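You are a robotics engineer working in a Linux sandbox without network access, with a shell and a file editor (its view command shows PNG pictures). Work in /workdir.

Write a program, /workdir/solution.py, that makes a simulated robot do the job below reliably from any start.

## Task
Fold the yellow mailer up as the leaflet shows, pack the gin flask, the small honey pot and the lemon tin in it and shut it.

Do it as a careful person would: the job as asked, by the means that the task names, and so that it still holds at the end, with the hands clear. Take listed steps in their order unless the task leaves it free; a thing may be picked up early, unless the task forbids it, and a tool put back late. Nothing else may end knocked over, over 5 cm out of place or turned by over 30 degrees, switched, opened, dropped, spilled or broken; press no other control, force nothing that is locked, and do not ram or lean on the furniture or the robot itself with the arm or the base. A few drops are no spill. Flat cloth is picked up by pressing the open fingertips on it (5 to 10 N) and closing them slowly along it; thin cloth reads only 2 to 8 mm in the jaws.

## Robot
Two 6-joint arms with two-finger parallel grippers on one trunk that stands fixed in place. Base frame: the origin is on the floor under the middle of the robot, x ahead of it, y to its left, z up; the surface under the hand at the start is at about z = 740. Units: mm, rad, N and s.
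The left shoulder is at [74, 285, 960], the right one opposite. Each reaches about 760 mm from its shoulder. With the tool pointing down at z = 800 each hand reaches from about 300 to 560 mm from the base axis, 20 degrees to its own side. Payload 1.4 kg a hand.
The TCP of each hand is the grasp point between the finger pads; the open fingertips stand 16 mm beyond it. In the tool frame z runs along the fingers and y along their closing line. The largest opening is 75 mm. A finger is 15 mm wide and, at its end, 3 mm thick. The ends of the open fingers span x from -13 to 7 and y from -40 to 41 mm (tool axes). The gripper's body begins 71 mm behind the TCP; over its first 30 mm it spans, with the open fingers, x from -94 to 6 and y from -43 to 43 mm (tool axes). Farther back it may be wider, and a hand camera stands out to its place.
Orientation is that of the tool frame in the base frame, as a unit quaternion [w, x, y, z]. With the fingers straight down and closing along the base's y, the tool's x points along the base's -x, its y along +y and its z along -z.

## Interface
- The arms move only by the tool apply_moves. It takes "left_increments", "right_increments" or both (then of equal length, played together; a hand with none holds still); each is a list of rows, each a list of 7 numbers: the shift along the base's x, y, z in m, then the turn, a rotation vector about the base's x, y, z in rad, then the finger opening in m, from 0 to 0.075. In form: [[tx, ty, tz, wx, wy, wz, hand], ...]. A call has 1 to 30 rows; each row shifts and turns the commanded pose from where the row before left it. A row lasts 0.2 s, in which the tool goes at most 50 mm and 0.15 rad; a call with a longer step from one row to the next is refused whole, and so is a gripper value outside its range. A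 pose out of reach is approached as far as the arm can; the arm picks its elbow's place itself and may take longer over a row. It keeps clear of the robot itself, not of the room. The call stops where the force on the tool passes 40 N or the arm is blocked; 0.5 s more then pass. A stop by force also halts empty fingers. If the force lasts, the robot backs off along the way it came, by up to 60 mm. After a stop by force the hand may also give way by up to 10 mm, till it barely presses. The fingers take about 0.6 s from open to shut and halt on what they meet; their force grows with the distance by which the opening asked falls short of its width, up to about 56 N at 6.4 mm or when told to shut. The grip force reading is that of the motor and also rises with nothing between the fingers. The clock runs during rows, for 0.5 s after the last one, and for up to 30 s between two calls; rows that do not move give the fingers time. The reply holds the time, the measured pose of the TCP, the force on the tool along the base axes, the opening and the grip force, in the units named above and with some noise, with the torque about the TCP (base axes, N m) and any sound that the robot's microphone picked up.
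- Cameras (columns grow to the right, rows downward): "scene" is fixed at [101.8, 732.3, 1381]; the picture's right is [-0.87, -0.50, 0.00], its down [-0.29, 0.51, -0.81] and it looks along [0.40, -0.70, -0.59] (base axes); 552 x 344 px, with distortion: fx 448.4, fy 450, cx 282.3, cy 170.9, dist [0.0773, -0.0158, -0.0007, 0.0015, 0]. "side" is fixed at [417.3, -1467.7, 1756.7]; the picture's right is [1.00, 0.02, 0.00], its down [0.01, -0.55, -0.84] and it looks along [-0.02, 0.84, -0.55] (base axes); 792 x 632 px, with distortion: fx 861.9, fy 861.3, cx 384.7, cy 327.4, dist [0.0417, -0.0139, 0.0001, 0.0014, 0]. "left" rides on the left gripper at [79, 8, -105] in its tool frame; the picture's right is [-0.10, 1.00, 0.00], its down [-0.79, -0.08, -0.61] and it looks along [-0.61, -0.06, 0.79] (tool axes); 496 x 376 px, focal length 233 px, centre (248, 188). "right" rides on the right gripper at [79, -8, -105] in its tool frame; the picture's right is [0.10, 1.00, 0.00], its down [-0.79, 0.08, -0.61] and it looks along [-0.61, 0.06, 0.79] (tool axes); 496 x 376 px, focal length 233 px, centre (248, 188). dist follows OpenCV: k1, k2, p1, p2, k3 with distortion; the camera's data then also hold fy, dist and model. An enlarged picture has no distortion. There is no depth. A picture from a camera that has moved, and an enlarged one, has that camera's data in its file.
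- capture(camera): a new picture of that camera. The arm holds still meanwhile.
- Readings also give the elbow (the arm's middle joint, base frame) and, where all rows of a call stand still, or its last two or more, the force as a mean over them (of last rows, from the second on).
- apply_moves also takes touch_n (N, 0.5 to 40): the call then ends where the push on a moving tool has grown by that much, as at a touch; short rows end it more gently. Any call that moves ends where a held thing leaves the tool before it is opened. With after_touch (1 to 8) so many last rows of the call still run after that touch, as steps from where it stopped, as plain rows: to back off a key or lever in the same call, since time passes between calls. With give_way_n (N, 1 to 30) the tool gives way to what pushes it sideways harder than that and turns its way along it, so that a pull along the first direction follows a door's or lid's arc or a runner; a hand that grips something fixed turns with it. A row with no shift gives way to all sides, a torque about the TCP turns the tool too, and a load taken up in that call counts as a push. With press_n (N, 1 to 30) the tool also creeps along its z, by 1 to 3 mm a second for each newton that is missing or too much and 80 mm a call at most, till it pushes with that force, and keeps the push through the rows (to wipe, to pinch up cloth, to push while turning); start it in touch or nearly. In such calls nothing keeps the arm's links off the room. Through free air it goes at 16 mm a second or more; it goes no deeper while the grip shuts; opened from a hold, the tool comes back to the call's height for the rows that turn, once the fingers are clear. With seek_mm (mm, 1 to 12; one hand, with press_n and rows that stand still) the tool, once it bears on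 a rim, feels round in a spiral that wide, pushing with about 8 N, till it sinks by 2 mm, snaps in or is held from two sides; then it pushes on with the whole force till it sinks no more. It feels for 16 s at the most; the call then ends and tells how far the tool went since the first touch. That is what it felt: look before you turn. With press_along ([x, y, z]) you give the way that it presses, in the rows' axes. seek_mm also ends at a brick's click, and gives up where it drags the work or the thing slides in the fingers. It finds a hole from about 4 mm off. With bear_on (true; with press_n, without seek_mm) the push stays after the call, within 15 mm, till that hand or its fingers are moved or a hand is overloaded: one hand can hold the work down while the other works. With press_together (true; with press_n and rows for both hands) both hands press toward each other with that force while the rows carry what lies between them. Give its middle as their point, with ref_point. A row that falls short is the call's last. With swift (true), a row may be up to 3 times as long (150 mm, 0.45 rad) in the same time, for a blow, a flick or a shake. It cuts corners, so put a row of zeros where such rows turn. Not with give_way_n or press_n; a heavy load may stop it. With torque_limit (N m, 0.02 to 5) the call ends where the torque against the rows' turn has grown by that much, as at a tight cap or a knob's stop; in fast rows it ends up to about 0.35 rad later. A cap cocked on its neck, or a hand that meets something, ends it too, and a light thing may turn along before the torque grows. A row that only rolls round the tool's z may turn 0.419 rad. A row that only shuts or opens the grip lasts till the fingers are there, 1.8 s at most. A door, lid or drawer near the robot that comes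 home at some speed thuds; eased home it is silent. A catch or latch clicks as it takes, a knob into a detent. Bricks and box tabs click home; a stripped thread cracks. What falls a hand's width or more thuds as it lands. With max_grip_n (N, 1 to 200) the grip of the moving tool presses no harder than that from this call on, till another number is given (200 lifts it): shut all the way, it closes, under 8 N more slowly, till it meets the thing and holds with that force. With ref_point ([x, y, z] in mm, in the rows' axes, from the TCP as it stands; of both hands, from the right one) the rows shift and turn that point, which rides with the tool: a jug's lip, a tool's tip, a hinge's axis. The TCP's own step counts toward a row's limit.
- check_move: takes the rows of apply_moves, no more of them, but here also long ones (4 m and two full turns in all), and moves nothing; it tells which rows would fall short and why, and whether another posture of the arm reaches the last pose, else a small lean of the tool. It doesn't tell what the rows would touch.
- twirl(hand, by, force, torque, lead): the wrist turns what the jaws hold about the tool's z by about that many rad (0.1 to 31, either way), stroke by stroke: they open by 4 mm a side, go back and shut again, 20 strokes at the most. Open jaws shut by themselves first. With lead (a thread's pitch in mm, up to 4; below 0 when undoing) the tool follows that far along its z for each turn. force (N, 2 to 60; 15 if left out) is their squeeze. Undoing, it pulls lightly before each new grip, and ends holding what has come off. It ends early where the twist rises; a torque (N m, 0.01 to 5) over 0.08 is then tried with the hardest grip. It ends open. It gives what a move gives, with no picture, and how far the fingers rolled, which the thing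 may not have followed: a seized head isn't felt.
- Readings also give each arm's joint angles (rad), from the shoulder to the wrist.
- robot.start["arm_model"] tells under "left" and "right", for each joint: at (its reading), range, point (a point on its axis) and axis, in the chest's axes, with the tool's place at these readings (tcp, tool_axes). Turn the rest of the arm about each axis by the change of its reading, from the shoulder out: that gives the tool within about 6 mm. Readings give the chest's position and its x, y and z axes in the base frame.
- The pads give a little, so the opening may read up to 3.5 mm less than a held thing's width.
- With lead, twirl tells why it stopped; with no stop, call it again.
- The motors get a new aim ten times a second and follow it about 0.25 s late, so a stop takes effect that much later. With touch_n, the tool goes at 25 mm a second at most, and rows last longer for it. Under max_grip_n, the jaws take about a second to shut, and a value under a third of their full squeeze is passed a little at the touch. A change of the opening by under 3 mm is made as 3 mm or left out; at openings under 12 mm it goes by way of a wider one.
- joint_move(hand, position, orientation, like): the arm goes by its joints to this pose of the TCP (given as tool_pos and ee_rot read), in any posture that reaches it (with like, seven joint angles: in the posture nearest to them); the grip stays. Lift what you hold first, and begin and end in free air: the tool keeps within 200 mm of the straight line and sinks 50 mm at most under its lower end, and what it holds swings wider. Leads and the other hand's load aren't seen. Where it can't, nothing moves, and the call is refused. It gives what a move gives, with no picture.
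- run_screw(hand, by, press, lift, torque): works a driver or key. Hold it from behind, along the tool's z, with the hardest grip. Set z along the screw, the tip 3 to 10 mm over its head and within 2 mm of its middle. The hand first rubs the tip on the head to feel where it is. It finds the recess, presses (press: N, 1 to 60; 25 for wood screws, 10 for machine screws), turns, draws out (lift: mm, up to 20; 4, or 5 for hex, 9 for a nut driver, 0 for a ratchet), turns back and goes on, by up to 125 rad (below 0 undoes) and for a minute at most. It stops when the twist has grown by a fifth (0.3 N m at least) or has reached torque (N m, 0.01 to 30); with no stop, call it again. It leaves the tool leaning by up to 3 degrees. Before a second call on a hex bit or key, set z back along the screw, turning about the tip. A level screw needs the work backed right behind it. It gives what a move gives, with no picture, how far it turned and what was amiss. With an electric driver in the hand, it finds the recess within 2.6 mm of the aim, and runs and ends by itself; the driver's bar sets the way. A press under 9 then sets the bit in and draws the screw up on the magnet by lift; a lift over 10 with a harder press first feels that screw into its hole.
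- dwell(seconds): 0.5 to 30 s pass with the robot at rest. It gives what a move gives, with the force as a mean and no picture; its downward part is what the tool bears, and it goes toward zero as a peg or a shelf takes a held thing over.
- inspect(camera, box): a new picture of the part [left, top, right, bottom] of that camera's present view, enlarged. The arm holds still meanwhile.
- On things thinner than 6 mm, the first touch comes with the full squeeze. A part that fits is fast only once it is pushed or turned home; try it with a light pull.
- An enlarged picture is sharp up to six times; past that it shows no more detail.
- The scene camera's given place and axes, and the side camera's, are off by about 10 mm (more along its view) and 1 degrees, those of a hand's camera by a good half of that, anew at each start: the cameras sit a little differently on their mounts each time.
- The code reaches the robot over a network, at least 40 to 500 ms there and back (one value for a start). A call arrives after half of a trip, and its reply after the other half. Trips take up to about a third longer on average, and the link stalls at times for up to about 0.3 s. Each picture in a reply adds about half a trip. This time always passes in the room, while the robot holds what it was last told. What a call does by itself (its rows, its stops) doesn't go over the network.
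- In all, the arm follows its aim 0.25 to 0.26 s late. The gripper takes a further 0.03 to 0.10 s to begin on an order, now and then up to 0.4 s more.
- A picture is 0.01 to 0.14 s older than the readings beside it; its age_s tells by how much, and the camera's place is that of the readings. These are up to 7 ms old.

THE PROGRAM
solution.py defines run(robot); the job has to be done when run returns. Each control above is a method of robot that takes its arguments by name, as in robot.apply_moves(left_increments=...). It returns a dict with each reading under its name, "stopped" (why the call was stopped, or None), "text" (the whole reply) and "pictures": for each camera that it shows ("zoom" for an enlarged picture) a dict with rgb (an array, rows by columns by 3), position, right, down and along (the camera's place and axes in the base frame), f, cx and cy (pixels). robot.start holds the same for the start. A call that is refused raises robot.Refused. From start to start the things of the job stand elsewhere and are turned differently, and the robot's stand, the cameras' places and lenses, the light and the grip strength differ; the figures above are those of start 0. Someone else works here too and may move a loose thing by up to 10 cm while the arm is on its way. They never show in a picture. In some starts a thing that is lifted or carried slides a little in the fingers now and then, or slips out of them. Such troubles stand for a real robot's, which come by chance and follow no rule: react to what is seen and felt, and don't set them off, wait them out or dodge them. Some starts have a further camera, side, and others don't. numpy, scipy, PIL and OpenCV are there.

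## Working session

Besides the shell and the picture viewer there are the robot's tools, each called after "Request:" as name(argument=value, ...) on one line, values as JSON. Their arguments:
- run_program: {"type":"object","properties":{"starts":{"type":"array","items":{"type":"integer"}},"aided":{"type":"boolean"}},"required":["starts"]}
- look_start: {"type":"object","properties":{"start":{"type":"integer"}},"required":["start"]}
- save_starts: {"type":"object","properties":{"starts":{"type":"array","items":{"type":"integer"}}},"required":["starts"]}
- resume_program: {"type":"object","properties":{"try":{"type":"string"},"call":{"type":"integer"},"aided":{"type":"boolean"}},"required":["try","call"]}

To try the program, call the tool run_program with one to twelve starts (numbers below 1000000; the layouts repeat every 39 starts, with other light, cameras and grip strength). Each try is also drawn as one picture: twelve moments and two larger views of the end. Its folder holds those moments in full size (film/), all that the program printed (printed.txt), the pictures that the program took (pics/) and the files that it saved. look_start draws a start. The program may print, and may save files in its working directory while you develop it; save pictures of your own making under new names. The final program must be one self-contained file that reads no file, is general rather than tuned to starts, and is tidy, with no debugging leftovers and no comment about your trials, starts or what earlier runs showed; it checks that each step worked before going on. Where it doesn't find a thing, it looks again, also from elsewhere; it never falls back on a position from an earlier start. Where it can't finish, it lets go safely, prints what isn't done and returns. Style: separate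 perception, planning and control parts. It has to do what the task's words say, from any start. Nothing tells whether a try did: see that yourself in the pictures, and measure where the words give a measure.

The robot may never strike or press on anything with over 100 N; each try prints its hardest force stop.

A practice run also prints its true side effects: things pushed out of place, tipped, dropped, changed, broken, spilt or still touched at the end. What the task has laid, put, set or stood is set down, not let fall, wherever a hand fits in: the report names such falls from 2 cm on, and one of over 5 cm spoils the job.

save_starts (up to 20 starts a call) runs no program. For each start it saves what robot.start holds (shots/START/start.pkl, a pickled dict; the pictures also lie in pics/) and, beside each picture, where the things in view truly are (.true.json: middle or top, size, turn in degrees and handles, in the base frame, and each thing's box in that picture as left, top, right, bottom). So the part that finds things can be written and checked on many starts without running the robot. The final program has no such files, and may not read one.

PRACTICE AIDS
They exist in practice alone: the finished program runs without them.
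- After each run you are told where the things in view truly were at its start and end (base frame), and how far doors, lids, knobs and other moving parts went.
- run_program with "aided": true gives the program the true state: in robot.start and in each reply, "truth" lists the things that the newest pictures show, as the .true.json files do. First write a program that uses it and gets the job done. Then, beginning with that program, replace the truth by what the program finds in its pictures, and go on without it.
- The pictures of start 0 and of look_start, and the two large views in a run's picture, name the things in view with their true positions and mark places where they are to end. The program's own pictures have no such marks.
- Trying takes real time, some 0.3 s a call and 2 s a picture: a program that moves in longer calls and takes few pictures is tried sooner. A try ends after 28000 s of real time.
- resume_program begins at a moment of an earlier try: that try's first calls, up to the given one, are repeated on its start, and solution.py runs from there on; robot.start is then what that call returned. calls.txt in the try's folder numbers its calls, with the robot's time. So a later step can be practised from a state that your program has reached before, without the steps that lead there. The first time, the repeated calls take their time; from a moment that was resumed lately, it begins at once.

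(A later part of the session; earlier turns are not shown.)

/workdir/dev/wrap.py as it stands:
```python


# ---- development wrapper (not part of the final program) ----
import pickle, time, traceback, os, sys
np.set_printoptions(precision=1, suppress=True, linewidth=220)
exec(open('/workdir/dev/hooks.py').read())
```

```bash
cd /workdir && cat dev/opt.py && cat build.sh && cat sum.sh && wc -l src/*.py
```

```text
dict(cheat=0,setbacks=1,freeze=1,looks=1,resume=['138'],trace=('stand_walls','swing_wall','crease_side','roll_side','squeeze_side'),fine=0.3,until='lock the second side')
#!/bin/bash
cd /workdir; cat src/*.py > solution.py
[ "$1" = final ] || cat dev/wrap.py >> solution.py
python3 -c "import ast;ast.parse(open('solution.py').read())"
#!/bin/bash
for d in runs/$1_start*; do echo "== ${d##*start} $(grep STOCK $d/log.txt | tail -1 | sed 's/.*|//; s/front=.*iL=[0-9]*//' | cut -c1-120) | $(tail -2 $d/log.txt | grep -o 'Not done.*')"; grep "PRINT Setb" $d/log.txt | cut -c31-150 | uniq -c | head -5; done
   116 src/10_geometry.py
   112 src/20_arm.py
   171 src/30_mailer.py
   381 src/40_vision.py
    60 src/42_track.py
   158 src/45_find.py
   399 src/50_plan.py
   451 src/60_control.py
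   105 src/70_survey.py
    53 src/72_things.py
    96 src/74_flat.py
   185 src/76_walls.py
    62 src/78_pack.py
   169 src/80_lid.py
   234 src/90_job.py
  2752 total
```

```bash
cd /workdir && echo "dict(cheat=0,setbacks=4,freeze=0,looks=1,resume=['145'],trace=('stand_walls','crease_side','roll_side','squeeze_side','lower_lid','tuck_in'),until='x')" > dev/opt.py && ./build.sh && cat dev/wrap.py | head -120
```

```text
# ---- development wrapper (not part of the final program) ----
import pickle, time, traceback, os, sys
np.set_printoptions(precision=1, suppress=True, linewidth=220)
exec(open('/workdir/dev/hooks.py').read())
```

```bash
cd /workdir && cat src/76_walls.py
```

```text
# ======================================================================================
# Skills: standing the walls and locking the sides
# ======================================================================================

FRONT_STROKES = ([(-20, 46), (-14, 94)], [(-8, 46), (-4, 94)], [(-14, 28), (-6, 61), (-4, 94)], [(-24, 28), (-16, 61), (-12, 94)])
BACK_STROKES = ([(45, 43), (52, 90)], [(44, 26), (48, 60), (52, 90)])
FRONT_GRIPS = (55, 25), (55, 42), (28, 42)
SPLAY = 9


def swing_wall(stance, wall, to, weight, splay=0.):
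    """Turn a wall about its crease by the ear that the hand holds; splay turns the ear outward meanwhile."""
    start, rise = stance.now, stance.angle(WALLS[wall])
    hinge = vec(90, 54 * wall, 0), vec(0, cos(rise), wall * sin(rise))
    shares = np.linspace(0, 1, int(abs(to - rise) / 6) + 2)[1:]
    stance.move(*[start.swung(*hinge, splay * min(2 * share, 1)).swung(hinge[0], wall * X, share * (to - rise), force=-weight * Z)
                  for share in shares], step=10)
    stance.expect({WALLS[wall]: to, WALLS[wall] + ' ear': 90 - splay})


def relay(stance, wall, strokes, **last_grip):
    """Raise a wall by its ears in strokes (the hand's pitch and the wall's angle at the end), the hands taking turns.

    The given stance makes the last grip; its stroke is left to the caller.
    """
    strokes = [(pitch, to) for pitch, to in strokes[:-1] if to > stance.angle(WALLS[wall]) + 8] + strokes[-1:]
    turns, before = (stance, Stance(stance.rig, -stance.side)), None
    for left, (pitch, to) in zip(range(len(strokes) - 1, -1, -1), strokes):
        pinch_ear(turns[left % 2], wall, pitch - wall * (to - stance.angle(WALLS[wall])), **({} if left else last_grip))
        if before:
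            before.release(28, 48)
        if left:
            before = turns[left % 2]
            swing_wall(before, wall, to, 4)
            before.look({WALLS[wall]: 5}, shift=(3, 8))


def crease_front_wall(rig, side, strokes):
    """Fold the front wall right up and let it spring back half way."""
    stance = Stance(rig, side)
    relay(stance, -1, strokes)
    swing_wall(stance, -1, 94, 5)
    swing_wall(stance, -1, 58, 0)
    stance.release(28, 55)
    stance.expect({'front': SPRUNG})


def stand_walls(worker, holder, strokes, grip):
    """Stand both walls up. The holder ends holding a back ear, and the front wall's ear wedged beside it.

    Pressed down too hard, the back wall leans in, and the side wall's top would land on it.
    """
    relay(holder, 1, strokes, along=17.5, up=24.5)
    start, rise = holder.now, holder.angle('back')
    for weight in (11, 7, 9):
        worker.approach(lambda: on_front_wall(worker.angle('front'), *grip, 30).back(32), {'front': 5})
        worker.move(on_front_wall(worker.angle('front'), *grip), step=12)
        worker.pinch(0.8, 5.5, 'the front wall')
        worker.move(*[on_front_wall(angle, *grip) for angle in np.linspace(worker.angle('front'), 89, 7)[1:]], step=8)
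        worker.expect({'front': 90})
        swing_wall(holder, 1, 89, 4, SPLAY)
        holder.move(Goal(force=-weight * Z))
        holder.expect({'back': 88})
        worker.release(40, 40)
        worker.look({'front': 12})
        if worker.rig.confirm(worker.angle('front') > 80 and worker.angle('back') < 90.9):
            return
        worker.move(worker.now.back(30))
        holder.move(replace(start, width=0, force=NO_FORCE), step=6)
        holder.expect({'back': rise, 'back ear': 90, 'front': 48})
    raise Setback('the walls did not stand upright')


def crease_side(worker):
    """Stand the outer wall up and bend its top over, from under the inner wall; let it spring back."""
    def step(outer, top, inner, radius, roll):
        place, direction = on_inner_wall(outer, top, inner, radius)
        return outer_tip_at(place, roll, 44), direction

    worker.approach(lambda: outer_tip_at((232, 0, 34), 42, 44), shift=1.5, exact=False)
    worker.move(outer_tip_at((226, 0, 5), 42, 44), free=True)
    worker.rig.settle(worker.side)
    worker.move(outer_tip_at((208, 0, 5), 42, 44), step(0, 14, 0, 42, 42)[0], step=6)
    rising = [(0, 14, 0, 42, 42), (10, 36, 3, 39, 42), (45, 42, 6, 36, 35), (90, 48, 8, 36, 25), (92, 92, 10, 36, 15)]
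    worker.follow([step(*key) for key in between(rising, (1, 2, 2, 2))], 0.3)
    falling = between([(92, 90, 10, 36, 15), (42, 35, 0, 36, 35)], [6])
    worker.move(*[step(*key)[0] for key in falling], Goal(force=NO_FORCE), step=15)
    worker.move(worker.now.back(45))
    worker.expect({'outer': 46, 'top': 45, 'inner': 3})


def roll_side(worker):
    """With a finger on either side, roll the inner wall over the ears and squeeze it home."""
    def inside(*shape):
        return on_inner_wall(*shape, 2.5)[0]

    def lead(*shape, **rest):
        return astride_wall(inside(*shape, 34) + (48, 0, -34), inside(*shape, 34), **rest)

    def shape():
        return vec(*map(worker.angle, ('outer', 'top', 'inner')))

    worker.approach(lambda: lead(*shape() - (10, 8, 4)).moved(30 * Z), dict(outer=7, top=9, inner=7), 1, exact=False)
    worker.move(lead(*shape() - (10, 8, 4)), free=True)
    worker.rig.settle(worker.side)
    worker.move(*[lead(*key, force=(-1, 0, -1)) for key in between([shape(), (88, 80, max(6, shape()[2]))], [3])], step=6)
    rolling = [(32, 3, 85, 6, 26), (32, 5, 97, 8, 24), (28, 3, 97, 25, 32), (26, 2, 97, 40, 40), (22, 2, 95, 58, 43)]
    for height, weight, *key in rolling:
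        if key[1] >= min(shape()[2], 58):
            worker.move(astride_wall((95, 0, height), inside(90, *key), force=(-1, 0, -weight)), step=6)
    worker.expect({'outer': 52, 'top': 46, 'inner': 58})
    worker.rig.heard = ''
    worker.rig.require(norm(worker.lag()) < 20, 'the inner wall did not roll over')
    worker.rig.require(any(squeeze_side(worker, grip) for grip in (10, 15, 19, 12)), 'the tabs did not click')
    worker.expect(LOCKED)
    mailer = worker.rig.world.mailer
    worker.rig.expect(replace(mailer, locked=(*mailer.locked, worker.end)))
    worker.move(Goal((90, -10, 45), facing(0, 30), 26), Goal((90, -10, 78)))


def squeeze_side(worker, grip):
    """Squeeze the two walls together and bear down on them; tells whether the tabs clicked."""
    def clicked():
        return worker.rig.confirm('click' in worker.rig.heard)

    worker.move(outer_tip_at((97, 0, 18), -5, 26, force=NO_FORCE), hold=2, max_grip_n=200)
    worker.move(outer_tip_at((97, 0, 18), -5, 14), hold=1)
    worker.move(Goal(width=0), hold=3)
    worker.move(Goal(width=0), hold=3, max_grip_n=grip)
    for weight in np.linspace(8, 11 + grip, 4):
        if not clicked():
            worker.move(Goal(force=-weight * Z), hold=1)
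    worker.move(Goal(force=NO_FORCE), max_grip_n=200)
    worker.move(Goal(width=26), hold=3)
    return clicked()


def pinch_side(holder, pitch=46):
    holder.approach(lambda: Goal((90, -12, 36), facing(0, pitch), 30).back(45))
    holder.move(Goal((90, -12, 36)), step=12)
    holder.pinch(6, 12, 'a side wall')


def lock_first_side(rig, side, strokes, grip):
    worker, holder = Stance(rig, side), Stance(rig, -side)
    stand_walls(worker, holder, strokes, grip)
    if worker.angle('outer') < 25:
        crease_side(worker)
    roll_side(worker)
    holder.move(holder.now.swung(vec(90, 54, 0), Z, -SPLAY - 3, force=NO_FORCE), step=5)
    holder.expect({'back ear': 90})
    holder.release(18, 48)


def lock_second_side(rig, side):
    worker, holder = Stance(rig, side), Stance(rig, -side)
    pinch_side(holder)
    holder.move(Goal(force=-5 * Z))
    if worker.angle('outer') < 25:
        worker.approach(lambda: Goal((115, -20, 60), leaning(25, 35), 0), shift=1.5, exact=False)
        pokes = [(x, y, 28) for y in (-20, 18) for x in (110, 80, 110)]
        worker.move(*map(Goal, pokes), Goal((125, 0, 60)), step=12)
        crease_side(worker)
    roll_side(worker)
    holder.release(30, 50)


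def slide_by_front(rig, side, end, pitch, poses):
    stance, grip = Stance(rig, side, end), Goal((52, -54, 46), facing(90, pitch), 26)
    rest(rig, -side)
    stance.approach(lambda: grip.back(45))
    stance.move(grip, step=12)
    stance.pinch(0.8, 5.5, 'the front wall')
    drag(stance, poses)
    stance.release(20, 45)


def slide_by_side(rig, side, end, pitch, poses):
    stance = Stance(rig, side, end)
    rest(rig, -side)
    pinch_side(stance, pitch)
    drag(stance, poses)
    stance.release(30, 45)
```

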